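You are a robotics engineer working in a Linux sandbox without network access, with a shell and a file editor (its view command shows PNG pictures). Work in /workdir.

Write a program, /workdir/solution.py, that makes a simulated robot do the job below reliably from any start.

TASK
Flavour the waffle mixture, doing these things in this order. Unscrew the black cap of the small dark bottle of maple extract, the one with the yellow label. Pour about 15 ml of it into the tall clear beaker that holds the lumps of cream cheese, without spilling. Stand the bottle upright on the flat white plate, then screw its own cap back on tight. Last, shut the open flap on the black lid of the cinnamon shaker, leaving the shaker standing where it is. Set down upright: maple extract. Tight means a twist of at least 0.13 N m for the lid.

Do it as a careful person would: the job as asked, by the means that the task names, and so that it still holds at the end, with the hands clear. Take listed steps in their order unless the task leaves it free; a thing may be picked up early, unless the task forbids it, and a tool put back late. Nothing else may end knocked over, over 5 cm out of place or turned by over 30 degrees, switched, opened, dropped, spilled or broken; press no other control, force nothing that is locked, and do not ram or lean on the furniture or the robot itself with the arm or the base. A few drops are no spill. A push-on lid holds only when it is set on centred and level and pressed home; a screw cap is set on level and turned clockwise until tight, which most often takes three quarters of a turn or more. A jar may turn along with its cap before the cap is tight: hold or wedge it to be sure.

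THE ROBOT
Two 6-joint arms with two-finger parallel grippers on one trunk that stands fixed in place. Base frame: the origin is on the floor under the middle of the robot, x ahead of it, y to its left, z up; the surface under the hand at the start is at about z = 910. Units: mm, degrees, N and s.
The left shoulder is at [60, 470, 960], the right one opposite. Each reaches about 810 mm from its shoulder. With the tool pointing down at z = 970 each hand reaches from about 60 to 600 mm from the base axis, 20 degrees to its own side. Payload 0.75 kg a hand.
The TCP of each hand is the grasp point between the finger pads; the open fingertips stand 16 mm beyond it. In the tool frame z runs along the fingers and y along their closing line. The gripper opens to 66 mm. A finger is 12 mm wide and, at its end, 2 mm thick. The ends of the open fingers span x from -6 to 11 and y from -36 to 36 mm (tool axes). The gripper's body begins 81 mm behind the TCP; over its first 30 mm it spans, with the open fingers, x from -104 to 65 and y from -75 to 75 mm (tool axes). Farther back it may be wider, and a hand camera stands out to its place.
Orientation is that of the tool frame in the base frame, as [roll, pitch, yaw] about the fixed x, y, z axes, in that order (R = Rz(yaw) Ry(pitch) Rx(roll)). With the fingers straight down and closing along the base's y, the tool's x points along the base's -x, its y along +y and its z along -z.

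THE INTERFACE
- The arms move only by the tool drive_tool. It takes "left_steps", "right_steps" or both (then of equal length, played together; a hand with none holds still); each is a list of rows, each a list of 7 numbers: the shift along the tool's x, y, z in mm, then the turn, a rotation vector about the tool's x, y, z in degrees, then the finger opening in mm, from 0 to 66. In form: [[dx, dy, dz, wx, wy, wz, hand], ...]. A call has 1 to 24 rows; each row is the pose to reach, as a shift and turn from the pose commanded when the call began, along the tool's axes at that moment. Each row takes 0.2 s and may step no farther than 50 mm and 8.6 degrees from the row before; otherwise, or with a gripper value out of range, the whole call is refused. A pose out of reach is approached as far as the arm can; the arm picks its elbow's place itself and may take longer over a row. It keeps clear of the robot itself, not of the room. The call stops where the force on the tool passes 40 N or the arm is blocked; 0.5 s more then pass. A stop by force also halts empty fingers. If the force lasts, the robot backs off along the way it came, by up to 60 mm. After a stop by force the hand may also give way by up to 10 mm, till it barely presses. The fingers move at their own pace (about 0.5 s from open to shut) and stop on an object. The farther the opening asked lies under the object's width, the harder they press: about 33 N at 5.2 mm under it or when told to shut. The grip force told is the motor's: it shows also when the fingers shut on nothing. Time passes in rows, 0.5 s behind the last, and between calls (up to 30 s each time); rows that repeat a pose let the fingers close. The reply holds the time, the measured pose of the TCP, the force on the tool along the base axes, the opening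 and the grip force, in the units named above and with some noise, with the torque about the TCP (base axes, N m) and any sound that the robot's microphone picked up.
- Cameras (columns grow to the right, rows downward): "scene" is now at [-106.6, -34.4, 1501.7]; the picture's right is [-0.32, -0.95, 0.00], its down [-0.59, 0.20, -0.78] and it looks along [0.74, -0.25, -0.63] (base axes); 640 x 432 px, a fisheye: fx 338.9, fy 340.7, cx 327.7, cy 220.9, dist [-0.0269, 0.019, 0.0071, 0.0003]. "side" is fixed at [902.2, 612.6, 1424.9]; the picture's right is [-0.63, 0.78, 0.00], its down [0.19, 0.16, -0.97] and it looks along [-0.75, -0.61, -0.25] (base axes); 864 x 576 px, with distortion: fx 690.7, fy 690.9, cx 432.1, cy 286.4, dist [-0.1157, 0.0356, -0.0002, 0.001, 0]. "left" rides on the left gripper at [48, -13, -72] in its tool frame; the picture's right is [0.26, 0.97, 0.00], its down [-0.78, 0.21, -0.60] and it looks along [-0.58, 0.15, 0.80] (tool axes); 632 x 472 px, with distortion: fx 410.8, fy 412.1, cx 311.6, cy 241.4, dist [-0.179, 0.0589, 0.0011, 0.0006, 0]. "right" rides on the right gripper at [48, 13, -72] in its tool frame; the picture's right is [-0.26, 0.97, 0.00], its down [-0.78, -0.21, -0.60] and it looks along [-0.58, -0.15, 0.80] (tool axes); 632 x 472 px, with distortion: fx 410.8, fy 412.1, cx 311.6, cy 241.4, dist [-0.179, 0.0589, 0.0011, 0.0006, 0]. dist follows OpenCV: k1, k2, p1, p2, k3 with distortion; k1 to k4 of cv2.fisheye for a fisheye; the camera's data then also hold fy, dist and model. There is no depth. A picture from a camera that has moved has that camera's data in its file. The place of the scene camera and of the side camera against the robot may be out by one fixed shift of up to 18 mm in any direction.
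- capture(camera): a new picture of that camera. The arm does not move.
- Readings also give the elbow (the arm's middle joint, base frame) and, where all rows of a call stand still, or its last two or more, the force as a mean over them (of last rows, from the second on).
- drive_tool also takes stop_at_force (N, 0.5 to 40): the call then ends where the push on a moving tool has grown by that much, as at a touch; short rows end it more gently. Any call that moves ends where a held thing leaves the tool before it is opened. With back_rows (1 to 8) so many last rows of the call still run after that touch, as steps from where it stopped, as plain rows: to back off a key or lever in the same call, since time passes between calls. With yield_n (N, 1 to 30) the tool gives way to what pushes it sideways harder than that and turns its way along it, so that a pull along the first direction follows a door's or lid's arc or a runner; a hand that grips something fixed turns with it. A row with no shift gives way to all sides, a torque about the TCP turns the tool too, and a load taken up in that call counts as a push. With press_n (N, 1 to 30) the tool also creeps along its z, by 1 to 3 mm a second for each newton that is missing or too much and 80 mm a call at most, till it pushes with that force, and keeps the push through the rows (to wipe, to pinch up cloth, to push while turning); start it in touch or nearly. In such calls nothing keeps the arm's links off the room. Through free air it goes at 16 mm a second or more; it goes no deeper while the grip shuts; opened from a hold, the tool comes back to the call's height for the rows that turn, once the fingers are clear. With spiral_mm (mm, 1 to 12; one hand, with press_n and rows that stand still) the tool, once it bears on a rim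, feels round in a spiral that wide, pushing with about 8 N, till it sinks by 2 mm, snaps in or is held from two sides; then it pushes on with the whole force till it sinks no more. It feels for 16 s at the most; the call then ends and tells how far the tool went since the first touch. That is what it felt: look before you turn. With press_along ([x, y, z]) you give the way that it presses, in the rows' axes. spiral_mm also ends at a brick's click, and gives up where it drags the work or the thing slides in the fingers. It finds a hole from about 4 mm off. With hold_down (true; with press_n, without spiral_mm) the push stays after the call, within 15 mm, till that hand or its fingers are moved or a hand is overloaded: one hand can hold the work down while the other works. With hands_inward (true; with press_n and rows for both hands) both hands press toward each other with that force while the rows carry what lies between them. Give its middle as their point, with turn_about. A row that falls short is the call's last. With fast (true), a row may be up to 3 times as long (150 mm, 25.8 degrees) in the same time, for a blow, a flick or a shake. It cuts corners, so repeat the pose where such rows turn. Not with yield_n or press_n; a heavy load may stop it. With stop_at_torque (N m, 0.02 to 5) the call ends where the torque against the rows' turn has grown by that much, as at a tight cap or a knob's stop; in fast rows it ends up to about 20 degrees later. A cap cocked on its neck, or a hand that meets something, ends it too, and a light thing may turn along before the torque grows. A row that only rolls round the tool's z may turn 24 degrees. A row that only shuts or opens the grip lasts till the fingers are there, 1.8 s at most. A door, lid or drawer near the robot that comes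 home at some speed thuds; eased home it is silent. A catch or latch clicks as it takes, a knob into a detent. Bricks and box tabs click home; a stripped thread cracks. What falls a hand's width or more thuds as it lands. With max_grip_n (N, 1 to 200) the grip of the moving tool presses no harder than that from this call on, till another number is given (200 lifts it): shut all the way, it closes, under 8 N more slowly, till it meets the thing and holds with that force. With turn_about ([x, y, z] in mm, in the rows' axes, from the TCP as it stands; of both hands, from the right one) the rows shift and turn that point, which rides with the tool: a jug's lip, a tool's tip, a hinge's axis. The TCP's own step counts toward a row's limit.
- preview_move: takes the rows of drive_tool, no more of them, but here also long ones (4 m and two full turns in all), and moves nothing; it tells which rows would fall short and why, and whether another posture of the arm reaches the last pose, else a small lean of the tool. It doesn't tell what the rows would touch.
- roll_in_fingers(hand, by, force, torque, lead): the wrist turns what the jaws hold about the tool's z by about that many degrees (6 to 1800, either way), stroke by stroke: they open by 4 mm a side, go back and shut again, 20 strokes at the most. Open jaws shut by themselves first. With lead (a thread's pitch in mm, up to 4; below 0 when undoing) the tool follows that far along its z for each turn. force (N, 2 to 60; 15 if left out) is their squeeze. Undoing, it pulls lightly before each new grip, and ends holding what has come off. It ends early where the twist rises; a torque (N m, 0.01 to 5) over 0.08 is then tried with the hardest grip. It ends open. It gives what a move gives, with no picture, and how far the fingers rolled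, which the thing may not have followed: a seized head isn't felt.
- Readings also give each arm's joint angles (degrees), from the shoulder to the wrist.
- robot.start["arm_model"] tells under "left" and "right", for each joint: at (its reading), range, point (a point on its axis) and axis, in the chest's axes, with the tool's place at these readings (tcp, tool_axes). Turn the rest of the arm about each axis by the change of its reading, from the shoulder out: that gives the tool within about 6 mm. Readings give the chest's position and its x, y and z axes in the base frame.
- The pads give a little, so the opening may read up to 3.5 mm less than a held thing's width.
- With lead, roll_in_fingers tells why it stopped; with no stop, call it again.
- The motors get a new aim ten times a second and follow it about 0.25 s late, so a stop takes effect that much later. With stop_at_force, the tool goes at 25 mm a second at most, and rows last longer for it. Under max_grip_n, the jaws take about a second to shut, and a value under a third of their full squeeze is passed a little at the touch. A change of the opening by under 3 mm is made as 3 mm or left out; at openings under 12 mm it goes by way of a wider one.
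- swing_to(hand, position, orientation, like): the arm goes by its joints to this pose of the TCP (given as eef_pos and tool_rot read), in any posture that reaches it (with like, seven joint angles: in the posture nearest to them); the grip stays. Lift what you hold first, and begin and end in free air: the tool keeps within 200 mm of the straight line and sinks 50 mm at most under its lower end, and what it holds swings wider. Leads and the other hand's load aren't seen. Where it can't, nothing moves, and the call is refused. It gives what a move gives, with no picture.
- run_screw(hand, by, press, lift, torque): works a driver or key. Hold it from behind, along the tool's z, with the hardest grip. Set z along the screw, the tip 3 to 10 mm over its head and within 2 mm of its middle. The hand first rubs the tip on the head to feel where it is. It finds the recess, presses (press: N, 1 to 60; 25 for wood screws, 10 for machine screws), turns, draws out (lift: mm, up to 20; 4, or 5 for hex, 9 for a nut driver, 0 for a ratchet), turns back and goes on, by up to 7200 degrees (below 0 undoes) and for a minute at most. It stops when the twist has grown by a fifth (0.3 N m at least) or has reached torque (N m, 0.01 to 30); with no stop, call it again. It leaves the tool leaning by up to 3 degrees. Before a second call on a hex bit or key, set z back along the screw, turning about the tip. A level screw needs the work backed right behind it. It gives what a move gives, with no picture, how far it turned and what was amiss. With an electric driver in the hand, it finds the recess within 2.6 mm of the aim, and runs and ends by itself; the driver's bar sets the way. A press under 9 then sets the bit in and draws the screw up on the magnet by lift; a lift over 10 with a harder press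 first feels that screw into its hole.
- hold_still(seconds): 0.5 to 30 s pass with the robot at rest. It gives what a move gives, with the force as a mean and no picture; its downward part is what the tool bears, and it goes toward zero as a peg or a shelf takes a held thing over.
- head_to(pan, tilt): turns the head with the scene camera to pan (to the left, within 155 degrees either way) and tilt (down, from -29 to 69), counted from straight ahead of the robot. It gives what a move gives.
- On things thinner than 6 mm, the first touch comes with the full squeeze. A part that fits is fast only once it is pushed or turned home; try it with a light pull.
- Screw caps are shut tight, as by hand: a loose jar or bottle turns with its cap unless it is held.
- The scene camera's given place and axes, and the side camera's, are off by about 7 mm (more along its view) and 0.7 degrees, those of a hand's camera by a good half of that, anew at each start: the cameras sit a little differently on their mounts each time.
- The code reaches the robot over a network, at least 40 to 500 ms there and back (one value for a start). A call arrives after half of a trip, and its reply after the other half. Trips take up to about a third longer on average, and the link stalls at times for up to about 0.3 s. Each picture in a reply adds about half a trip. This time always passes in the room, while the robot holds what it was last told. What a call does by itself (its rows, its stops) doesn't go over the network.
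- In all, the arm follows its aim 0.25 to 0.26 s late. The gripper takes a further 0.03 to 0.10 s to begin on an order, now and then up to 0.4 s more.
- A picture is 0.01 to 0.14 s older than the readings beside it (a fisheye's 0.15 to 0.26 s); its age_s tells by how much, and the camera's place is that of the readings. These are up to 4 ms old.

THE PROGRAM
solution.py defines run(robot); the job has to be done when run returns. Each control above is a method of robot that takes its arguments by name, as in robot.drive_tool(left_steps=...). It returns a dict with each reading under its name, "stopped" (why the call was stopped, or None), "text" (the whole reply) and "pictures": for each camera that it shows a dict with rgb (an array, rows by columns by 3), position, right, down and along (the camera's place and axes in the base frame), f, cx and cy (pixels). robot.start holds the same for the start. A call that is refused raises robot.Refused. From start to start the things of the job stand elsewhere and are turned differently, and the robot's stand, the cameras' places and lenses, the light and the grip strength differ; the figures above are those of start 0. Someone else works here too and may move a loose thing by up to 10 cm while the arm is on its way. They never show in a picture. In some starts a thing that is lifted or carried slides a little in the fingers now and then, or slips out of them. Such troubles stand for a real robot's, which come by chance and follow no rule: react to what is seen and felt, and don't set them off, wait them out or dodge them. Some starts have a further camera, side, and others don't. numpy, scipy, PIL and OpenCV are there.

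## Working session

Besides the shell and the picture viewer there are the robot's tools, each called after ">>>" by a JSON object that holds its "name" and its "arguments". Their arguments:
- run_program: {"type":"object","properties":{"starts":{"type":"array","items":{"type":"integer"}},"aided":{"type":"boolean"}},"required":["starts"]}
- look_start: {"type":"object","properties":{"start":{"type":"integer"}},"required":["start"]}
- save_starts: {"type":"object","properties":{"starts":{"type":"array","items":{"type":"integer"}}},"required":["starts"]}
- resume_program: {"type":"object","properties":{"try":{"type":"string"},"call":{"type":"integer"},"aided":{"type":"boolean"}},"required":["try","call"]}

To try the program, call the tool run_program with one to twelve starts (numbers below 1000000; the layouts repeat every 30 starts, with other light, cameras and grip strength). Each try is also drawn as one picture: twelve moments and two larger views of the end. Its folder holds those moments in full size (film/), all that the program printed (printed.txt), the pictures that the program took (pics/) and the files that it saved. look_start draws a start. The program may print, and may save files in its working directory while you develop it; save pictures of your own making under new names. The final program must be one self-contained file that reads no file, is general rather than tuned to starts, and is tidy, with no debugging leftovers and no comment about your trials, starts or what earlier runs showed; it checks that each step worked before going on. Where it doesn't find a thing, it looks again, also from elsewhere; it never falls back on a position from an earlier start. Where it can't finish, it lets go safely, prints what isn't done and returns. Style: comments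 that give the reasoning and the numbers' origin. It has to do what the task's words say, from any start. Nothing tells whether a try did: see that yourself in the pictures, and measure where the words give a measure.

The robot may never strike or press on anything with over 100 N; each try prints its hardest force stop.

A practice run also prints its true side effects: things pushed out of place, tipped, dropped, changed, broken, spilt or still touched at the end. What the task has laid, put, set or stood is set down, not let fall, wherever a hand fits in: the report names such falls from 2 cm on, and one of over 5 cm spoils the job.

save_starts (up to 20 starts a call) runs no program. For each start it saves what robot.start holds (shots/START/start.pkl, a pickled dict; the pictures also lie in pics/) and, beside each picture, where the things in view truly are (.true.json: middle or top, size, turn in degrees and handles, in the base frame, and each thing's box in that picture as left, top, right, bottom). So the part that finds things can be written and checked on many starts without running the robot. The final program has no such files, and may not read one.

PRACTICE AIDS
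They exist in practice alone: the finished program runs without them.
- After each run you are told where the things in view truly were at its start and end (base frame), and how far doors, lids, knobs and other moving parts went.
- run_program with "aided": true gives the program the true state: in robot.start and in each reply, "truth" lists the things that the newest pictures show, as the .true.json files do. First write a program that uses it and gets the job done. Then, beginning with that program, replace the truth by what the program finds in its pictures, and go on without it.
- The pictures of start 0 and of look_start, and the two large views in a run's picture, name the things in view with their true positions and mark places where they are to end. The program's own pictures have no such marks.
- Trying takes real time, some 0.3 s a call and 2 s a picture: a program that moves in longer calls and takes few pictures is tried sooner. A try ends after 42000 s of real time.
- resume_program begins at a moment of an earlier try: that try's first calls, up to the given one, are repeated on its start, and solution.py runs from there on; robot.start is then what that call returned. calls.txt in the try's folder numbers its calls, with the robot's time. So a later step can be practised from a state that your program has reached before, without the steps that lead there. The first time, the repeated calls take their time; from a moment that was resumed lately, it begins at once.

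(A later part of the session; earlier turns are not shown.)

```bash
cd /workdir; cat dev/build.py dev/hooks.py dev/x3.py dev/x4.py; cat runs/033_start5/log.txt | cut -c1-200 | head -150
```

```text
# usage: build.py step,step,... [run:step to resume after] [extra.py]
import sys,glob,base64,pickle
src=''.join(open(f).read() for f in sorted(glob.glob('/workdir/src/[a-z]_*.py')))
if len(sys.argv)<2: open('/workdir/solution.py','w').write(src); print('final',src.count('\n')); sys.exit()
state=''; extra=''; verbose=False; watch=False
for a in sys.argv[2:]:
    if a.endswith('.py'): extra+=open(a).read()
    elif a=='-v': verbose=True
    elif a=='-w': watch=True
    else:
        r,s=a.split(':'); f=glob.glob(f'/workdir/runs/{r}*/state_{s}.pkl')[0]; b=open(f,'rb').read(); state=base64.b64encode(b).decode(); print('resume',f.split('/')[3],'call',pickle.loads(b)['n'])
open('/workdir/solution.py','w').write(src+open('/workdir/dev/hooks.py').read()+f'\nVERBOSE={verbose}\nWATCH={watch}\nPLAN={sys.argv[1].split(",")!r}\nSTATE={state!r}\n'+extra)

# ======== development harness
import pickle, base64, time as _time, traceback
np.set_printoptions(precision=1,suppress=True,linewidth=200)
_LOG=open('log.txt','w'); _print=print
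def print(*a,**k): _print(*a,file=_LOG,flush=True)
DEV=dict(n=0,truth={},pic=None)
_call=Link.call
def _c(self,name,**kw):
    r=_call(self,name,**kw); DEV['n']+=1
    if 'clock' in r: DEV['t']=r['clock']
    for t in r.get('truth',[]) or []: DEV['truth'][t['name']]=t
    if r.get('stopped'): print('   STOP',DEV['n'],r['stopped'])
    for l in r['text'].split('\n'):
        if (name!='capture' or 'heard' in l) and not l.startswith(('left_','right_','clock','chest','head ','stops so far','stopped in')) and l.strip() and 'joints allow' not in l: print('    >',DEV['n'],l[:200])
    if name=='capture': DEV['pic']=(DEV['n'],kw['camera'])
    if 'clock' in r: CALLS.append((DEV['n'],name,{k:v for k,v in r.items() if k not in('pictures','text','truth')}))
    return r
CALLS=[]
Link.call=_c
SHAPES={id(v):k for k,v in list(globals().items()) if isinstance(v,Shape)}
FINDS=[]
_find=View.find
def _f(self,shape,centre,reach,*a,**k):
    f=_find(self,shape,centre,reach,*a,**k)
    FINDS.append((DEV['pic'],SHAPES.get(id(shape)),np.array(centre),f.foot,f.axis,f.score))
    if DEV['pic'][1]!='scene' or VERBOSE: print('   find',DEV['pic'],SHAPES.get(id(shape)),'%.2f'%f.score,f.foot,'d',f.foot-centre,'lean',f.axis[:2]*57.3)
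    return f
View.find=_f
_al=Arm.look
def _al2(self):
    v=_al(self); LOOKS.append(dict(n=DEV['n'],side=self.side,pos=np.array(v.camera['position']),eye=v.eye,vaxes=v.axes,tcp=self.tcp,axes=self.axes,gap=self.gap,truth=dict(DEV['truth']))); return v
LOOKS=[]
Arm.look=_al2
def tru(*names):
    T=DEV['truth']; out=[]
    for n in names or ('maple extract bottle','lid'):
        if n in T: out.append('%s %s y%s t%s'%(n[:6],T[n]['centre'],T[n].get('yaw'),T[n].get('tilt')))
    if 'lid' in T and 'maple extract bottle' in T: out.append('rel %d'%((T['lid']['yaw']-T['maple extract bottle']['yaw']+180)%360-180))
    return ' | '.join(out)
def show(a,tag=''): print('  ',tag,DEV['n'],a.side,a.tcp,'q',a.joints,'lead',a.order-a.joints,'gap',a.gap,'F',a.read('force'),'T',a.read('wrist_torque')[2])
_sf=Arm.set_fingers
def _s(self,o): _sf(self,o); show(self,'fingers %d'%o)
Arm.set_fingers=_s
_bd=Arm.bear_down
def _b(self,f,roll=0.):
    r=_bd(self,f,roll)
    if WATCH: self.link.look('scene')
    print('   bear',DEV['n'],f,'F',self.read('force'),'T',self.read('wrist_torque')[2],self.tcp,'q6 %.0f'%self.joints[5],'lean',self.axes[:2,2]*57.3,tru('maple extract bottle') if WATCH else ''); return r
Arm.bear_down=_b
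_lo=Arm.lower
def _l(self,*a,**k):
    t=self.tcp
    if WATCH: self.link.look('scene'); print('      before',tru())
    r=_lo(self,*a,**k)
    if WATCH: self.link.look('scene')
    print('   lower',DEV['n'],r,t,'by',self.tcp-t,tru() if WATCH else ''); return r
Arm.lower=_l
def freeze(job):
    def enc(v):
        if isinstance(v,Arm): return ('@arm',v.side)
        if isinstance(v,Found): return ('@found',v.foot,v.axis,v.score)
        if isinstance(v,dict): return {enc(k):enc(x) for k,x in v.items()}
        return v
    return dict(job={k:enc(v) for k,v in job.__dict__.items() if k not in('link','left','right')},
        arms={a.side:{k:enc(v) for k,v in a.__dict__.items() if k!='link'} for a in (job.left,job.right)},last={k:v for k,v in job.link.last.items() if k not in('pictures','truth')},n=DEV['n'])
def thaw(robot,st):
    job=Job.__new__(Job); job.link=Link(robot)
    if 'clock' not in robot.start: job.link.last=st['last']
    def dec(v):
        if isinstance(v,tuple) and len(v) and isinstance(v[0],str) and v[0]=='@arm': return getattr(job,v[1])
        if isinstance(v,tuple) and len(v) and isinstance(v[0],str) and v[0]=='@found': return Found(*v[1:])
        if isinstance(v,dict): return {dec(k):dec(x) for k,x in v.items()}
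        return v
    for s,d in st['arms'].items():
        a=Arm.__new__(Arm); a.__dict__.update({k:dec(v) for k,v in d.items()}); a.link=job.link; setattr(job,s,a)
    job.__dict__.update({k:dec(v) for k,v in st['job'].items()}); DEV['n']=st['n']
    return job
def run(robot):
    job=thaw(robot,pickle.loads(base64.b64decode(STATE))) if STATE else Job(robot)
    try:
        for name in PLAN:
            t=_time.time()
            (getattr(job,name) if hasattr(job,name) else lambda: globals()[name](job))()
            print('==',name,'call',DEV['n'],'t',DEV.get('t'),'real %d'%(_time.time()-t),tru())
            pickle.dump(freeze(job),open('state_%s.pkl'%name,'wb'))
    except Exception:
        print("FAIL",name,[(f.name,f.lineno) for f in traceback.extract_tb(__import__("sys").exc_info()[2])][1:],traceback.format_exc().split("\n")[-2]); _print(traceback.format_exc()[-80:]); show(job.left); show(job.right)
        for c in ('scene','left','right'): job.link.look(c)
    pickle.dump((CALLS,FINDS),open('log.pkl','wb')); pickle.dump(LOOKS,open('looks.pkl','wb'))
def lineup(job):
    left=job.left
    job.held=left.in_hand(left.look().find(LABELLED,left.tcp+left.axes[:,0]*BODY_GRIP,10,-left.axes[:,0],lean=5))
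    v,b=job.line_up(); job.beaker=b; print(tru('mixing beaker','maple extract bottle')); show(left); show(job.right)
def x3(job):
    left,right=job.left,job.right
    v=right.look(); b=job.beaker; print('ref',DEV['n'])
    H=np.arange(10,100,.25); P=np.array([ring(34,h,np.arange(-65,66,1.)) for h in H])@v.frame(b.foot,b.axis)+b.foot
    ref=v.at(v.light,P)
    def meas(tag):
        v=right.look(); d=v.at(v.light,P)<.55*ref; th=d[H<34].sum(0)*.25
        print(tag,DEV['n'],'t',DEV['t'],'tilt %.1f'%job.tilt(),'specks %.3f'%d.mean(),np.percentile(th,[10,25,50,75]),'%.1f'%th.mean())
        return d.mean(),np.percentile(th,10)
    q=left.order; left.drive(q+left.rolled(17),turn=20); after=0
    for k in range(60):
        s,p=meas('step')
        after+=p>3 or after>0
        if after>AFTER: break
        left.drive(left.order+left.rolled(3 if s<.003 else 1.2),rest=2)
    left.drive(q,turn=40); meas('up'); job.link.call('hold_still',seconds=3); meas('settled'); print(tru())
def dump(job):
    left=job.left
    if left.tcp[0]>250:
        left.go(left.tcp+UP*35,left.axes,within=10); left.roll_to(0)
        left.travel(left.needed(left.forward(job.station[left])[0]+UP*110,left.forward(job.station[left])[1],WRIST_UP),[CLUTTER,*job.tall_things()])
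    left.drive(left.order+left.rolled(160),turn=40); job.link.call('hold_still',seconds=8)
AFTER=2
def finish(job):
    job.withdraw(45); job.see_capped(); job.go_home(job.right,job.bottle_in_way())
def capshot(job):
    a=job.right; v=a.look(); b=a.in_room(job.hanging); f=a.in_hand(v.find(CAP,b.foot-4*UP,5,lean=3,rise=10)); print('cap in hand',f.foot,f.axis*57.3,'believed',job.hanging.foot,tru())
def t(job): job.link.look('scene'); print(tru()); show(job.right)
def prep(job):
    job.link.call("head_to", pan=HEAD[0], tilt=HEAD[1]); job.link.call("hold_still", seconds=0.5); job.survey(*THINGS)
_ll=Job.look_at_lid
def _ll2(self):
    r=_ll(self); print('   lid',r[0],'forward %.0f'%bearing(r[1]),'pitch %.0f'%math.degrees(math.asin(-r[2][2,2])),[(k,t['centre']) for k,t in DEV['truth'].items() if 'flap' in k or 'shaker cap' in k]); return r
Job.look_at_lid=_ll2
def relook(job): job.look_at_lid()

_hc=Job.hang_cap
def _hc2(self,b): _hc(self,b); print('   hang_cap %.1f'%b)
Job.hang_cap=_hc2
_hb=Job.hand_back
def _hb2(self): _hb(self); print('   handed back',DEV['n'],DEV['t'],self.right.tcp,tru())
Job.hand_back=_hb2
_tip=Job.tip
def _tip2(self,d): t=_time.time(); _tip(self,d); print('   tip',DEV['n'],'t',DEV['t'],'tilt %.1f'%self.tilt(),'real %d'%(_time.time()-t),tru('maple extract bottle'))
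Job.tip=_tip2
_at=View.at
def _at2(self,im,P):
    r=_at(self,im,P)
    if P.shape==(96,131,3):
        if 'empty' not in DEV or DEV['empty'][0] is not P: DEV['empty']=(P,r)
        else:
            e=DEV['empty'][1]; b=.25*(r<.55*e).sum(0)[np.isfinite(e).all(0)]; print('      band',DEV['n'],np.percentile(b,[10,25,50,75]),'mean %.1f'%b.mean(),'seen %.2f'%np.isfinite(e).all(0).mean())
    return r
View.at=_at2
   find (7, 'right') CAPPED 0.52 [ 357.1 -127.9  911.5] d [ 21.4 -10.1   1.5] lean [-2.2  0.4]
   find (10, 'right') CAPPED 0.45 [ 342.6 -121.7  912.3] d [-0.1  3.2  2.6] lean [-0.8 -0.2]
   find (13, 'right') CAPPED 0.50 [ 338.2 -123.7  911.8] d [ 0.  -0.9 -0.4] lean [0.1 0.1]
   fingers 0 14 right [ 339.3 -122.5  999.2] q [51.3 17.4 78.2 -0.1 84.2 44.3] lead [-0.  -0.2  0.6  0.7 -0.5 -0.3] gap 21.6 F [2.1, 1.6, 8.4] T -0.05
== fetch_bottle call 17 t 36.7 real 57 maple  [121.0, -37.0, 1037.0] y-139.0 t1 | lid [121.0, -38.0, 1077.0] y-139.0 t1 | rel 0
   find (20, 'left') LABELLED 0.91 [123.8 -35.6 993.1] d [12.9  0.6 -1.9] lean [-0.1  0.4]
   find (22, 'left') LABELLED 0.81 [122.3 -34.  992.7] d [-1.5  1.6 -0.5] lean [ 0.5 -1.3]
   find (26, 'left') LABELLED 0.74 [122.7 -34.5 992.5] d [ 0.4 -0.5 -0.1] lean [ 0.5 -1.5]
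   fingers 0 30 left [ 122.8  -35.3 1021.9] q [ 81.9   9.  128.2  -3.6 -45.8   2.9] lead [-0.2 -2.   0.1 -0.1 -0.2  0.2] gap 35.6 F [1.8, -13.7, -0.7] T -0.2
== hand_to_left call 30 t 62.4 real 62 maple  [120.0, -33.0, 1037.0] y-139.0 t2 | lid [120.0, -35.0, 1077.0] y-139.0 t2 | rel 0
   find (31, 'right') CAPPED 0.32 [113.2 -35.3 996.2] d [ 2.9 -2.8  7.5] lean [-2.3  2.1]
   fingers 38 32 right [ 110.4  -34.3 1082. ] q [ 83.5  16.1  64.3  -0.3  98.9 165.2] lead [-0.1 -0.7 -0.2  0.7  0.2 -0.1] gap 37.6 F [0.5, 2.5, 3.7] T -0.02
   fingers 0 34 right [ 109.1  -31.3 1087. ] q [ 84.8  18.9  59.2  -2.6 103.5 166.1] lead [ 0.1 -0.3 -0.5  0.6  0.3  0.1] gap 21.6 F [-0.7, -13.8, -1.5] T 0.06
   find (35, 'right') CAPPED 0.34 [110.6 -31.6 995.4] d [-2.5  3.7  5.2] lean [-0.7 -0.3]
   hang_cap 16.0
   find (39, 'left') LABELLED 0.59 [121.7 -28.6 988.9] d [-0.4  4.3 -2.1] lean [ 0.5 -3.5]
== unscrew call 39 t 79.9 real 37 maple  [120.0, -31.0, 1036.0] y-141.0 t2 | lid [117.0, -32.0, 1103.0] y-167.0 t5 | rel -26
   lower 57 True [ 407.1 -624.5  955.2] by [  0.4   1.  -26.3] 
   fingers 35 58 right [ 407.3 -623.3  927. ] q [-24.1   8.6 105.2   0.6  65.8  -0.1] lead [ 0.1  0.3  0.4 -0.4 -0.3  0. ] gap 35.4 F [2.7, -2.1, 6.9] T -0.05
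   fingers 66 60 right [ 405.8 -625.7 1017. ] q [-24.4   4.   93.4   0.4  82.3  -0.1] lead [ 0.1 -1.5 -0.4 -0.3  0.1  0.2] gap 66.0 F [1.8, -0.5, -7.7] T 0.02
== park_cap call 60 t 116.7 real 66 maple  [121.0, -30.0, 1040.0] y-141.0 t1 | lid [413.0, -632.0, 919.0] y-77.0 t0 | rel 64
   find (69, 'right') BEAKER 0.85 [411.8  50.9 905.6] d [ 2.4  5.1 -4.4] lean [ 0.5 -1.3]
   find (69, 'right') LABELLED 0.59 [ 451.4  137.4 1152.7] d [-4.8  8.  -1.7] lean [ -1.7 -40.7]
   find (71, 'right') BEAKER 0.85 [410.2  52.2 905.7] d [-1.6  1.4  0.1] lean [ 0.7 -1.1]
   find (71, 'right') LABELLED 0.58 [ 453.1  123.1 1112.9] d [-9.7  6.1 -2.7] lean [ -2.3 -40.8]
   find (73, 'right') BEAKER 0.84 [410.3  52.1 905.5] d [ 0.2 -0.2 -0.2] lean [ 0.7 -1.1]
   find (73, 'right') LABELLED 0.56 [ 460.7  126.3 1116.5] d [-8.3  6.  -3. ] lean [ -3.  -40.5]
   find (76, 'right') BEAKER 0.90 [412.1  51.6 906.7] d [ 1.8 -0.5  1.2] lean [ 0.7 -0.8]
   tip 77 t 157.6 tilt 61.6 real 5 maple  [462.0, 88.0, 1150.0] y-112.0 t62 | rel 35
      band 78 [0. 0. 0. 0.] mean 0.0 seen 1.00
   tip 79 t 160.2 tilt 64.2 real 9 maple  [461.0, 88.0, 1149.0] y-112.0 t65 | rel 35
      band 80 [0. 0. 0. 0.] mean 0.0 seen 1.00
   tip 81 t 162.7 tilt 66.7 real 11 maple  [461.0, 88.0, 1148.0] y-112.0 t68 | rel 35
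      band 82 [0. 0. 0. 0.] mean 0.0 seen 1.00
   tip 83 t 165.2 tilt 69.4 real 10 maple  [461.0, 89.0, 1147.0] y-110.0 t70 | rel 33
      band 84 [0. 0. 0. 0.] mean 0.0 seen 1.00
   tip 85 t 167.7 tilt 71.5 real 10 maple  [460.0, 88.0, 1147.0] y-109.0 t72 | rel 32
      band 86 [0. 0. 0. 0.] mean 0.0 seen 1.00
   tip 87 t 170.4 tilt 74.3 real 11 maple  [460.0, 88.0, 1146.0] y-107.0 t75 | rel 30
      band 88 [0. 0. 0. 0.] mean 0.0 seen 1.00
   tip 89 t 172.9 tilt 76.5 real 25 maple  [460.0, 89.0, 1145.0] y-105.0 t77 | rel 28
      band 90 [0. 0. 0. 0.] mean 0.0 seen 1.00
   tip 91 t 175.4 tilt 79.4 real 22 maple  [460.0, 89.0, 1145.0] y-99.0 t80 | rel 22
      band 92 [0. 0. 0. 0.] mean 0.1 seen 1.00
   tip 93 t 178.0 tilt 81.7 real 35 maple  [459.0, 88.0, 1144.0] y-92.0 t83 | rel 15
      band 94 [0.  0.  0.  1.9] mean 0.9 seen 1.00
   tip 95 t 180.6 tilt 83.4 real 71 maple  [459.0, 88.0, 1144.0] y-85.0 t84 | rel 8
      band 96 [0.  0.  2.2 5.9] mean 3.3 seen 1.00
   tip 97 t 183.1 tilt 84.6 real 63 maple  [459.0, 88.0, 1143.0] y-78.0 t86 | rel 1
      band 98 [0.  1.6 3.5 5.8] mean 3.7 seen 1.00
   tip 99 t 185.7 tilt 85.9 real 70 maple  [459.0, 89.0, 1143.0] y-69.0 t87 | rel -8
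      band 100 [5.2 6.  7.  8. ] mean 6.8 seen 1.00
   tip 101 t 188.2 tilt 87.0 real 65 maple  [459.0, 89.0, 1142.0] y-60.0 t88 | rel -17
      band 105 [4.8 6.8 7.2 8.2] mean 7.2 seen 1.00
== pour call 105 t 193.9 real 739 maple  [472.0, 93.0, 1183.0] y-102.0 t31 | lid [413.0, -632.0, 919.0] y-77.0 t0 | rel 25
   find (110, 'left') LABELLED 0.56 [ 122.4  -25.4 1094.4] d [ 0.1  3.2 -0.8] lean [ 0.7 -4.7]
   fingers 0 119 right [ 107.6  -35.2 1089. ] q [  85.    18.1   60.    -2.7  103.6 -164.1] lead [-0.3 -2.1 -0.1  0.5 -0.2 -0.4] gap 16.5 F [-0.8, -1.7, -2.9] T 0.02
   fingers 66 120 left [ 120.2  -40.7 1021.7] q [ 82.6   9.2 126.9  -2.6 -43.6   1.1] lead [-0.  -0.4 -0.5 -0.1 -0.1  0.3] gap 65.8 F [0.7, -0.3, -1.4] T 0.03
   handed back 123 238.1 [ 108.1  -35.4 1091.6] maple  [119.0, -35.0, 1037.0] y-139.0 t5 | lid [413.0, -632.0, 919.0] y-77.0 t0 | rel 62
   find (127, 'right') PLATE_RIM 0.76 [ 316.2 -283.9  914.5] d [-3.9 -4.5  4.5] lean [0. 0.]
   lower 138 True [ 317.9 -283.7 1036.7] by [  0.4  -1.2 -20.6] 
   fingers 30 139 right [ 318.3 -284.9 1016.3] q [ 35.6  -7.6 107.    0.1  79.9   0.1] lead [-0.1 -0.   0.4  0.4  0.  -0.1] gap 30.4 F [-4.2, -3.0, -3.2] T -0.03
   fingers 66 141 right [ 317.5 -284.8 1070. ] q [35.7 -8.8 98.1 -0.  89.5  0.5] lead [-0.3 -1.3  0.2  0.5 -0.3 -0.5] gap 66.0 F [2.9, 0.9, -6.2] T 0.04
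== stand_on_plate call 141 t 268.2 real 327 maple  [325.0, -294.0, 962.0] y8.0 t0 | lid [413.0, -632.0, 919.0] y-77.0 t0 | rel -85
   find (143, 'right') CAP 0.79 [ 409.  -622.7  911.2] d [1.3 0.8 1.2] lean [ 0.1 -0.1]
   find (146, 'right') CAP 0.75 [ 409.1 -623.6  911.9] d [ 0.1 -0.9  0.7] lean [0.1 0. ]
   fingers 0 149 right [ 410.5 -622.   930.1] q [-23.9   8.9 104.2   1.   66.8  -0.3] lead [ 0.1  0.3 -0.5 -0.5 -0.   0.2] gap 21.3 F [-5.5, 3.4, -0.1] T -0.01
   fingers 33 150 right [ 410.7 -622.5  930.1] q [-23.9   9.  104.1   0.9  66.8  -0.2] lead [ 0.1  0.3 -0.4 -0.4 -0.   0.1] gap 33.4 F [-0.7, -1.4, 2.3] T -0.01
   fingers 0 152 right [ 410.7 -622.2  930.3] q [-23.9   9.1 103.9   0.8  67.  -90.2] lead [ 0.1  0.2 -0.2 -0.3 -0.3  0.1] gap 21.8 F [-12.1, 5.0, -0.7] T 0.03
   hang_cap 18.4
== pick_cap call 154 t 291.5 real 28 maple  [325.0, -294.0, 962.0] y8.0 t0 | lid [414.0, -629.0, 988.0] y-75.0 t0 | rel -83
   find (156, 'right') UNCAPPED 0.33 [ 316.3 -290.   917.4] d [-1.1 -4.6 -7.2] lean [0.7 0.2]
   find (157, 'right') CAP_TOP 0.38 [ 324.9 -285.  1045.6] d [2.6 0.2 6. ] lean [-1.6  0.3]
   hang_cap 20.3
   lower 168 True [ 319.6 -289.5 1034.4] by [ 2.2  2.6 -8.3] 
   lower 181 True [ 321.1 -289.5 1034.9] by [ 2.1  2.2 -9. ] 
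   lower 201 True [ 318.6 -290.  1036.3] by [  4.9   2.3 -21.4] 
== set_cap_on call 202 t 352.5 real 92 maple  [326.0, -295.0, 962.0] y7.0 t1 | lid [326.0, -294.0, 1005.0] y57.0 t1 | rel 50
   bear 203 12 F [10.5, 6.2, 15.2] T -0.04 [ 321.  -288.7 1014.7] q6 -165 lean [-3.  -2.2] 
   bear 204 12 F [8.2, 5.6, 13.7] T -0.1 [ 320.7 -288.8 1014.7] q6 -165 lean [-3.1 -2.3] 
   bear 205 12 F [6.2, 3.5, 9.4] T -0.01 [ 320.5 -288.9 1014.7] q6 -165 lean [-3.1 -2.2] 
   bear 206 12 F [4.1, 3.7, 10.4] T 0.1 [ 318.9 -287.5 1014.7] q6 -126 lean [-3.4 -1.8] 
   bear 207 12 F [0.8, 2.2, 8.6] T 0.05 [ 318.1 -287.3 1014.4] q6 -86 lean [-3.5 -1.8] 
   bear 208 12 F [2.3, 1.4, 10.5] T 0.01 [ 317.9 -288.1 1014.1] q6 -46 lean [-3.5 -2.1] 
   bear 209 12 F [1.0, 1.3, 11.8] T 0.05 [ 317.8 -288.5 1013.4] q6 -6 lean [-3.6 -2.1] 
   bear 210 12 F [2.5, 2.1, 11.5] T 0.03 [ 317.2 -288.1 1013.2] q6 34 lean [-3.8 -2.1] 
   bear 211 12 F [1.8, 2.8, 11.1] T 0.04 [ 317.2 -287.9 1012.3] q6 74 lean [-3.9 -2.2] 
   bear 212 12 F [4.6, 4.7, 14.6] T 0.08 [ 317.  -287.9 1011.9] q6 114 lean [-4.  -2.1] 
   bear 213 12 F [-2.6, 0.6, 3.1] T 0.05 [ 316.4 -287.9 1011.6] q6 154 lean [-4.1 -2.1] 
   bear 214 12 F [2.8, 4.3, 17.2] T 0.13 [ 316.  -288.  1011.2] q6 165 lean [-4.3 -2.1] 
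   fingers 66 216 right [ 316.9 -289.3 1011.6] q [ 34.9  -4.6 104.9   0.3  84.4 165. ] lead [-0.2 -0.1  0.1  0.3  0.1 -0.3] gap 66.0 F [-3.5, -2.5, -1.1] T -0.06
   find (218, 'right') CAPPED 0.52 [ 313.5 -288.1  917.7] d [-7.1  0.8 -6.9] lean [0.7 0.3]
   find (220, 'right') CAPPED 0.48 [ 317.  -286.5  918.1] d [-0.1 -0.   0.6] lean [-0.  0.]
   find (222, 'right') CAPPED 0.50 [ 316.9 -286.2  917.5] d [-0.1  0.3 -0.6] lean [ 0.1 -0.2]
   fingers 0 223 right [ 316.9 -287.2 1009. ] q [  35.6   -7.5  108.3   -0.2   78.9 -165.1] lead [ 0.  -1.2 -0.5  0.4  0.4  0. ] gap 21.8 F [2.4, 2.7, -0.2] T 0.01
   bear 224 32.0 F [3.5, 1.0, 1.0] T 0.03 [ 316.2 -287.7 1009.1] q6 -165 lean [ 0.  -0.2] 
   bear 225 32.0 F [9.4, 7.8, 19.6] T -0.01 [ 315.2 -288.4 1008.3] q6 -165 lean [ 0.  -0.2] 
   bear 226 32.0 F [6.7, 2.7, 26.6] T 0.04 [ 315.  -288.6 1008.2] q6 -165 lean [ 0.  -0.2] 
   bear 227 32.0 F [1.3, 0.0, 28.1] T 0.17 [ 312.9 -290.  1006.8] q6 -126 lean [-0.5 -0.6] 
   bear 228 32.0 F [1.1, 2.1, 30.1] T 0.21 [ 311.4 -289.7 1004.8] q6 -86 lean [-0.8 -0.6] 
   bear 229 32.0 F [-1.7, 0.1, 28.0] T 0.21 [ 311.1 -290.5 1004.3] q6 -46 lean [-0.8 -0.9] 
   bear 230 32.0 F [3.0, 1.7, 35.8] T 0.17 [ 310.8 -290.9 1003.7] q6 -6 lean [-0.9 -0.9] 
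   fingers 66 232 right [ 315.8 -287.5 1011.2] q [ 35.6  -7.7 108.1  -0.2  79.5  -5.7] lead [-0.1 -1.  -0.3  0.4 -0.2 -0.2] gap 65.8 F [0.1, 0.6, -4.9] T -0.02
== screw_tight call 232 t 405.6 real 92 maple  [320.0, -291.0, 962.0] y151.0 t0 | lid [320.0, -291.0, 1002.0] y-59.0 t0 | rel 150
   fingers 66 234 right [ 314.1 -288.5 1057.7] q [ 35.7  -8.9 100.5  -0.2  88.4  -5.8] lead [ 0.1 -1.1 -0.8  0.4  0.3 -0.1] gap 65.8 F [1.0, 0.6, -8.1] T 0.0
   find (235, 'right') CAPPED 0.44 [ 319.5 -285.2  917.2] d [ 2.   2.  -0.3] lean [-1.1 -0.5]
== finish call 236 t 413.0 real 9 maple  [320.0, -291.0, 962.0] y151.0 t0 | lid [320.0, -291.0, 1002.0] y-59.0 t0 | rel 150
   find (239, 'left') LID 1.00 [ 378.4  180.7 1037.7] d [ 8.3  5.8 -3.3] lean [-0.2 -0. ]
   find (241, 'left') LID 0.99 [ 379.1  178.8 1039.4] d [ 0.8 -1.9  1.6] lean [-0.1 -0.1]
   lid [ 379.1  178.8 1039.4] forward -174 pitch 55 [('cinnamon shaker flap', [379.0, 180.0, 1055.0]), ('cinnamon shaker cap', [380.0, 180.0, 1029.0])]
   fingers 0 242 left [ 374.   188.2 1103.3] q [ 41.4  -9.8  99.6   1.4  55.3 163. ] lead [-0.  -1.6  0.4 -0.1 -0.7 -0.3] gap 0.0 F [8.0, -7.9, 4.5] T 0.01
   lower 254 True [ 353.2  185.3 1072.6] by [ -1.9   0.9 -13.4] 
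   bear 255 10 F [5.0, -6.7, 15.5] T 0.01 [ 350.4  186.3 1058.2] q6 167 lean [ 24.1 -22.9] 
    > 256 heard: click
   bear 256 18 F [7.2, -6.7, 17.4] T -0.01 [ 349.9  186.9 1056.3] q6 167 lean [ 24.  -22.6] 
   fingers 66 258 left [ 354.6  184.3 1111.9] q [ 44.5 -11.9 100.1  -0.9  56.9 166. ] lead [ 0.  -0.2 -0.7  0.3 -0.1 -0.1] gap 66.0 F [2.0, 0.0, 1.5] T -0.04
== shut_flap call 259 t 455.7 real 60 maple  [320.0, -291.0, 962.0] y151.0 t0 | lid [320.0, -291.0, 1002.0] y-59.0 t0 | rel 150
```

```bash
cd /workdir; python3 dev/build.py dump 033:pour dev/x3.py
```

```text
resume 033_start5 call 105
```

>>> {"name": "resume_program", "arguments": {"try": "033_start5", "call": 105, "aided": true}}

```text
start 5: the program ran to its end; ended at 201 s after 6 calls; force stops 1, the hardest at 40 N; side effects: extract is still touched; picture: runs/034_start5/film.png
truly, at the start (base frame, mm): maple extract bottle middle [349.0, -127.0, 955.0], turned -50.0 degrees; mixing beaker middle [424.0, 46.0, 1005.0], turned -7.0 degrees; side plate middle [327.0, -289.0, 920.0], turned -146.0 degrees; cinnamon shaker flap middle [379.0, 180.0, 1055.0], turned to 88.0 degrees (shut 0.0, open 110.0); tongs middle [514.0, -431.0, 925.0], turned -90.0 degrees; cinnamon shaker cap middle [380.0, 180.0, 1029.0], turned -90.0 degrees; cereal bowl middle [564.0, 377.0, 962.0], turned -90.0 degrees; cinnamon shaker middle [380.0, 180.0, 972.0], turned -90.0 degrees; lid middle [349.0, -127.0, 995.0], turned -50.0 degrees; stick blender middle [575.0, -341.0, 940.0], turned -90.0 degrees; blender button middle [575.0, -232.0, 969.0], slid to -0.0 (shut 0.0, open 3.0)
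truly, at the end (base frame, mm): maple extract bottle middle [319.0, -19.0, 1161.0], turned -118.0 degrees; mixing beaker middle [424.0, 46.0, 1005.0], turned -7.0 degrees; side plate middle [327.0, -289.0, 920.0], turned -146.0 degrees; cinnamon shaker flap middle [379.0, 180.0, 1055.0], turned to 88.0 degrees (shut 0.0, open 110.0); cream cheese slice middle [422.0, 31.0, 971.0]; cream cheese lump middle [420.0, 46.0, 939.0]; sweetener bottle cap middle [518.0, -15.0, 917.0], turned -90.0 degrees; cinnamon shaker cap middle [380.0, 180.0, 1029.0], turned -90.0 degrees; cinnamon shaker middle [380.0, 180.0, 972.0], turned -90.0 degrees; blender button middle [575.0, -232.0, 969.0], slid to -0.0 (shut 0.0, open 3.0); stick blender middle [575.0, -341.0, 940.0], turned -90.0 degrees; left gadget drawer middle [447.0, -293.0, 758.0], slid to 0.0 (shut 0.0, open 360.0); cutlery drawer middle [446.0, 165.0, 758.0], slid to 0.0 (shut 0.0, open 360.0); teaspoon measure middle [595.0, 137.0, 935.0], turned 166.0 degrees; amber sweetener bottle middle [649.0, 94.0, 976.0], turned -90.0 degrees; berry cup middle [703.0, -55.0, 938.0], turned -90.0 degrees
truly, parts that move: cinnamon shaker flap turns from 0 (shut) to 110 (open) degrees: 88 at the start, 88 to 88 on the way, 88 at the end; blender button slides from 0 (shut) to 3 (open) mm: -0 at the start, -0 to -0 on the way, -0 at the end; left gadget drawer slides from 0 (shut) to 360 (open) mm: 0 at the start, 0 to 0 on the way, 0 at the end; cutlery drawer slides from 0 (shut) to 360 (open) mm: 0 at the start, 0 to 0 on the way, 0 at the end; right gadget drawer slides from 0 (shut) to 360 (open) mm: 0 at the start, 0 to 0 on the way, 0 at the end
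as stopped on its way")
<run_path>.Trouble: the left arm was stopped on its way
```

```bash
cd /workdir; cat runs/034_start5/log.txt | cut -c1-250; cat runs/034_start5/calls.txt | tail -8 | cut -c1-200
```

```text
   STOP 108 stopped (right hand): the force on the tool passed its limit at 40 N (the readings are from after the stop) (hand on the other arm); the commanded pose is now the measured one
    > 108 stopped (right hand): the force on the tool passed its limit at 40 N (the readings are from after the stop) (hand on the other arm); the commanded pose is now the measured one
FAIL dump [('<lambda>', 1546), ('dump', 1582), ('travel', 692), ('swing', 637)] <run_path>.Trouble: the left arm was stopped on its way
    108 left [ 320.3  -20.2 1147.1] q [62.4  1.8 98.4 -7.2  7.   6.9] lead [0. 0. 0. 0. 0. 0.] gap 34.8 F [-5.9, 11.4, -4.7] T -0.03
    108 right [305.6 -63.1 971.4] q [ 60.1   4.1 110.6  -6.   27.8   6.8] lead [ 0.  -0.2 -0.5  0.5 -0.1  0.9] gap 66.0 F [-0.1, 1.5, -0.3] T -0.02
104 193.9 s drive_tool
105 194.3 s capture
106 195.9 s drive_tool
107 197.2 s drive_tool
108 199.3 s swing_to
109 199.7 s capture
110 200.4 s capture
111 201.1 s capture
```

View /workdir/runs/034_start5/film.png

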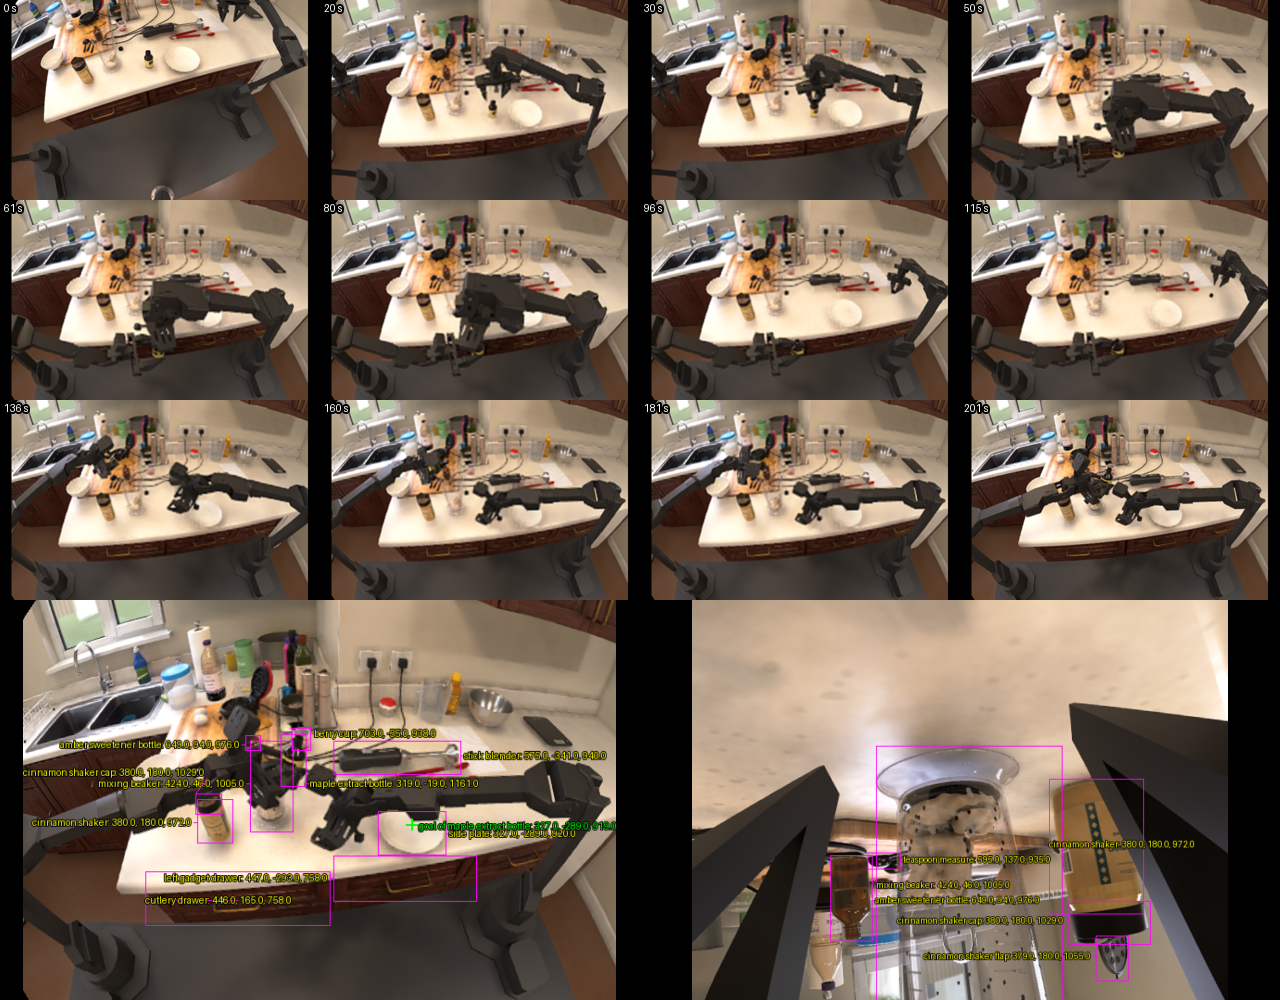

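```bash
cd /workdir; sed -i 's/^    if left.tcp\[0\]>250:/    job.go_home(job.right)\n    if left.tcp[0]>250:/' dev/x3.py; sed -i 's/left.go(left.tcp+UP\*35,left.axes,within=10); left.roll_to(0)/pass/' dev/x3.py; python3 dev/build.py dump 033:pour dev/x3.py
```

```text
resume 033_start5 call 105
```

>>> {"name": "resume_program", "arguments": {"try": "033_start5", "call": 105, "aided": false}}

```text
start 5: the program ran to its end; ended at 218 s after 6 calls; force stops 0; side effects: extract tipped; spilled 27 ml or g; extract is still touched; something was spilt; picture: runs/035_start5/film.png
truly, at the start (base frame, mm): maple extract bottle middle [349.0, -127.0, 955.0], turned -50.0 degrees; mixing beaker middle [424.0, 46.0, 1005.0], turned -7.0 degrees; side plate middle [327.0, -289.0, 920.0], turned -146.0 degrees; cinnamon shaker flap middle [379.0, 180.0, 1055.0], turned to 88.0 degrees (shut 0.0, open 110.0); tongs middle [514.0, -431.0, 925.0], turned -90.0 degrees; cinnamon shaker cap middle [380.0, 180.0, 1029.0], turned -90.0 degrees; cereal bowl middle [564.0, 377.0, 962.0], turned -90.0 degrees; cinnamon shaker middle [380.0, 180.0, 972.0], turned -90.0 degrees; lid middle [349.0, -127.0, 995.0], turned -50.0 degrees; stick blender middle [575.0, -341.0, 940.0], turned -90.0 degrees; blender button middle [575.0, -232.0, 969.0], slid to -0.0 (shut 0.0, open 3.0)
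truly, at the end (base frame, mm): maple extract bottle middle [115.0, -28.0, 1113.0], turned -32.0 degrees; mixing beaker middle [424.0, 46.0, 1005.0], turned -7.0 degrees; side plate middle [327.0, -289.0, 920.0], turned -146.0 degrees; cinnamon shaker flap middle [379.0, 180.0, 1055.0], turned to 88.0 degrees (shut 0.0, open 110.0); lid middle [413.0, -632.0, 919.0], turned -77.0 degrees; tongs middle [514.0, -431.0, 925.0], turned -90.0 degrees; cream cheese slice middle [422.0, 31.0, 971.0]; cinnamon shaker cap middle [380.0, 180.0, 1029.0], turned -90.0 degrees; cream cheese lump middle [420.0, 46.0, 939.0]; cinnamon shaker middle [380.0, 180.0, 972.0], turned -90.0 degrees; stick blender middle [575.0, -341.0, 940.0], turned -90.0 degrees; blender button middle [575.0, -232.0, 969.0], slid to -0.0 (shut 0.0, open 3.0); sweetener bottle cap middle [518.0, -15.0, 917.0], turned -90.0 degrees
truly, parts that move: cinnamon shaker flap turns from 0 (shut) to 110 (open) degrees: 88 at the start, 88 to 88 on the way, 88 at the end; blender button slides from 0 (shut) to 3 (open) mm: -0 at the start, -0 to -0 on the way, -0 at the end; left gadget drawer slides from 0 (shut) to 360 (open) mm: 0 at the start, 0 to 0 on the way, 0 at the end; cutlery drawer slides from 0 (shut) to 360 (open) mm: 0 at the start, 0 to 0 on the way, 0 at the end
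```

```bash
cd /workdir; ls runs/033_start5/pics | grep -v json | tr '\n' ' '; cat dev/mont.py dev/ov.py
```

```text
000_left.png 000_right.png 000_scene.png 000_side.png 003_scene.png 004_scene.png 007_scene.png 008_right.png 012_right.png 016_right.png 026_left.png 028_left.png 034_left.png 040_right.png 045_right.png 050_left.png 056_scene.png 079_scene.png 085_scene.png 088_right.png 090_right.png 093_right.png 097_right.png 099_right.png 102_right.png 104_right.png 106_right.png 108_right.png 111_right.png 113_right.png 115_right.png 117_right.png 120_right.png 122_right.png 124_right.png 130_right.png 136_left.png 155_scene.png 156_right.png 173_right.png 177_right.png 188_right.png 189_right.png 255_right.png 257_right.png 259_right.png 273_right.png 275_scene.png 277_left.png 279_left.png import sys; sys.path.insert(0,'/workdir/dev')
from tools import *
cam=sys.argv[2] if len(sys.argv)>2 else '*'
cols=int(sys.argv[3]) if len(sys.argv)>3 else 3
sc=float(sys.argv[4]) if len(sys.argv)>4 else .7
ims=[]
for spec in sys.argv[1].split(','):
    a=spec.split('s'); run=glob.glob(f'/workdir/runs/{int(a[0]):03d}_start'+(a[1] if len(a)>1 else '*'))[0]
    fs=pics(run,cam)
    if len(sys.argv)>5: fs=eval('fs['+sys.argv[5]+']') if ':' in sys.argv[5] else [f for f in fs if int(os.path.basename(f).split('_')[0]) in eval('['+sys.argv[5]+']')]
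    for f in fs:
        im=load(f)['rgb']; s=sc*632/im.shape[1]
        ims.append(label(cv2.resize(im,None,fx=s,fy=s,interpolation=cv2.INTER_AREA if s<1 else cv2.INTER_CUBIC),spec+' '+os.path.basename(f)[:-4]))
    print(run,len(fs))
montage(ims,cols,'/workdir/m1.png')
# ov.py spec,spec side SHAPE|- cols size [n range]
exec(open('/workdir/dev/fake.py').read())
ims=[]
for spec in sys.argv[1].split(','):
  for l,v,fs in looks(spec,sys.argv[2]):
    if len(sys.argv)>6 and not eval(sys.argv[6].replace('n',str(l['n']))): continue
    for f in fs:
        if sys.argv[3] in ('-',f[1]): ims.append(label(overlay(v,globals()[f[1]],Found(f[3],f[4],f[5]),int(sys.argv[5]),gamma=.7,pad=30),'          %s %d'%(spec,l['n'])))
montage(ims,int(sys.argv[4]),'/workdir/m1.png'); print(len(ims))
```

```bash
cd /workdir; python3 dev/mont.py 33s5 '*' 3 0.8 28,34,40,45,50,136
```

```text
/workdir/runs/033_start5 6
```

View /workdir/m1.png

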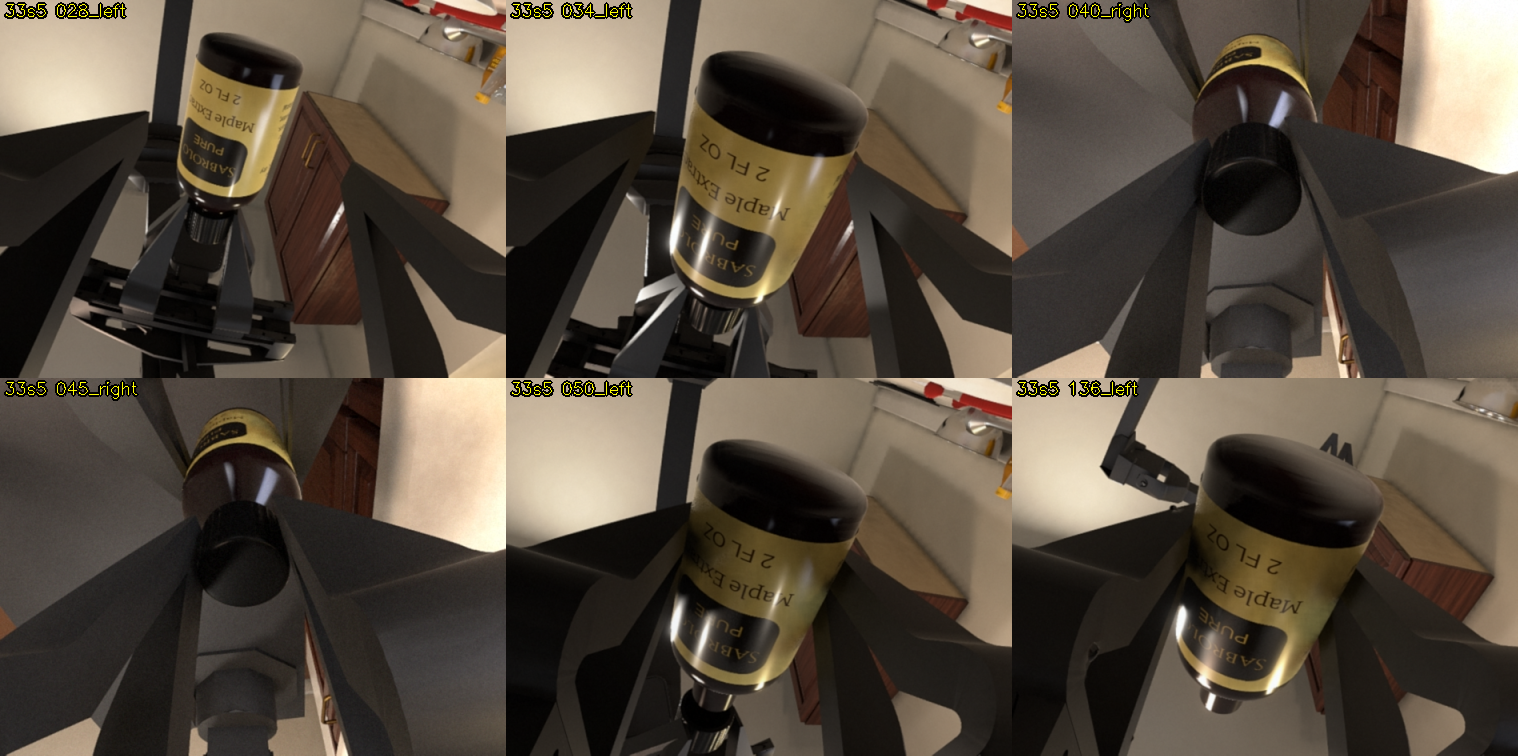

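```bash
cd /workdir; cat dev/calls.py; python3 dev/calls.py 33s5 182 204 | cut -c1-170
```

```text
import sys,pickle,glob,numpy as np
np.set_printoptions(precision=1,suppress=True,linewidth=200)
A=sys.argv[1].split('s'); run=glob.glob(f'/workdir/runs/{int(A[0]):03d}_start'+(A[1] if len(A)>1 else '*'))[0]; a,b=int(sys.argv[2]),int(sys.argv[3]); s=sys.argv[4] if len(sys.argv)>4 else 'right'
C,F=pickle.load(open(run+'/log.pkl','rb'))
for n,name,r in C:
    if a<=n<=b: print(n,name[:5],'%.1f'%r['clock'],np.array(r[s+'_eef_pos']),np.array(r[s+'_joint angles'])[[0,1,3,4,5,6]],'F',np.array(r[s+'_force']),'T',r[s+'_wrist_torque'][2],'gap',r[s+'_finger_gap'],'g',r[s+'_grip_force'])
182 drive 329.5 [ 322.5 -296.1 1042.8] [  35.   -10.4  104.9   -2.3   82.2 -165. ] F [12.   6.7  5.3] T -0.02 gap 21.8 g 33.1
183 drive 330.6 [ 322.  -296.4 1042.6] [  35.1  -10.8  105.4   -2.4   81.7 -165. ] F [ 2.  -0.1  2.4] T 0.03 gap 21.8 g 32.5
184 drive 331.7 [ 322.7 -295.6 1037.8] [  35.1  -10.   105.4   -2.4   81.7 -165. ] F [-1.5 -1.6  0.6] T -0.02 gap 21.8 g 33.4
185 drive 332.8 [ 323.  -295.2 1035.5] [  35.1   -9.5  105.4   -2.4   81.7 -165. ] F [-1.6 -2.4  3.2] T -0.05 gap 21.8 g 33.0
186 drive 334.0 [ 325.6 -294.7 1033.7] [  35.1   -9.2  105.4   -2.7   81.2 -165. ] F [-3.1 -4.   0.1] T 0.0 gap 21.8 g 33.3
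187 drive 335.1 [ 324.  -293.5 1033.6] [  35.1   -9.2  105.4   -2.1   81.4 -164.8] F [1.4 1.5 2.6] T 0.09 gap 21.8 g 32.7
188 drive 336.3 [ 323.  -295.2 1032.4] [  35.1   -9.1  105.5   -2.4   81.8 -164.8] F [-4.9 -4.  -2.8] T 0.01 gap 21.8 g 33.1
189 drive 337.4 [ 325.  -294.  1035.9] [  35.1   -9.   104.8   -2.4   81.9 -164.8] F [-9.  -4.6 -8.2] T 0.0 gap 21.8 g 33.0
190 drive 338.6 [ 325.2 -294.8 1036.6] [  35.    -9.   104.7   -2.4   82.2 -164.8] F [-7.8 -5.1 -7.6] T 0.03 gap 21.8 g 33.0
191 drive 339.9 [ 325.4 -295.2 1034.5] [  34.9   -8.6  104.6   -2.4   82.4 -164.6] F [-7.5 -4.9 -4.8] T 0.0 gap 21.8 g 32.8
192 drive 341.3 [ 326.2 -294.8 1031.8] [  34.9   -8.1  104.6   -2.4   82.4 -164.6] F [-9.3 -5.5 -5.5] T -0.01 gap 21.8 g 33.2
193 drive 342.4 [ 326.6 -294.4 1029.1] [  34.8   -7.6  104.6   -2.4   82.4 -164.6] F [-8.1 -4.6 -3.9] T -0.01 gap 21.8 g 33.6
194 drive 343.5 [ 327.  -294.1 1026.3] [  34.8   -7.1  104.5   -2.4   82.5 -164.6] F [-9.2 -5.7 -6.1] T 0.02 gap 21.8 g 33.3
195 drive 344.6 [ 327.9 -293.6 1023.8] [  34.8   -6.5  104.5   -2.4   82.5 -164.6] F [-7.4 -5.1 -4. ] T 0.01 gap 21.8 g 33.0
196 drive 345.8 [ 328.3 -293.4 1020.9] [  34.8   -6.1  104.5   -2.4   82.5 -164.6] F [-5.1 -3.3 -1.4] T -0.05 gap 21.8 g 33.4
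197 drive 346.9 [ 328.8 -293.2 1018.4] [  34.8   -5.6  104.5   -2.4   82.5 -164.6] F [-6.2 -2.9 -1.1] T 0.02 gap 21.8 g 32.7
198 drive 348.0 [ 329.3 -292.7 1015. ] [  34.8   -5.   104.5   -2.4   82.5 -164.6] F [-5.8 -4.3 -0.2] T 0.01 gap 21.8 g 32.6
199 drive 349.1 [ 329.4 -292.7 1014.9] [  34.8   -5.   104.5   -2.4   82.5 -164.6] F [-5.8 -4.4  2.1] T -0.02 gap 21.8 g 33.0
200 drive 350.2 [ 330.  -292.6 1014.9] [  34.8   -4.7  104.2   -2.4   82.7 -164.6] F [-10.8  -7.5   5.7] T -0.01 gap 21.8 g 32.9
201 drive 351.4 [ 330.1 -292.5 1015. ] [  34.8   -4.6  104.1   -2.4   82.8 -164.6] F [0.9 0.7 7.9] T -0.03 gap 21.8 g 33.0
202 drive 352.5 [ 328.1 -293.2 1014.7] [  34.8   -4.6  104.2   -2.3   83.3 -164.9] F [8.5 4.2 8.2] T 0.05 gap 21.8 g 33.5
203 drive 353.6 [ 327.6 -293.6 1014.7] [  34.8   -4.7  104.3   -2.3   83.4 -165.1] F [10.5  6.2 15.2] T -0.04 gap 21.8 g 33.0
204 drive 354.8 [ 327.3 -293.7 1014.7] [  34.8   -4.7  104.3   -2.3   83.4 -165.3] F [ 8.2  5.6 13.7] T -0.1 gap 21.8 g 33.0
```

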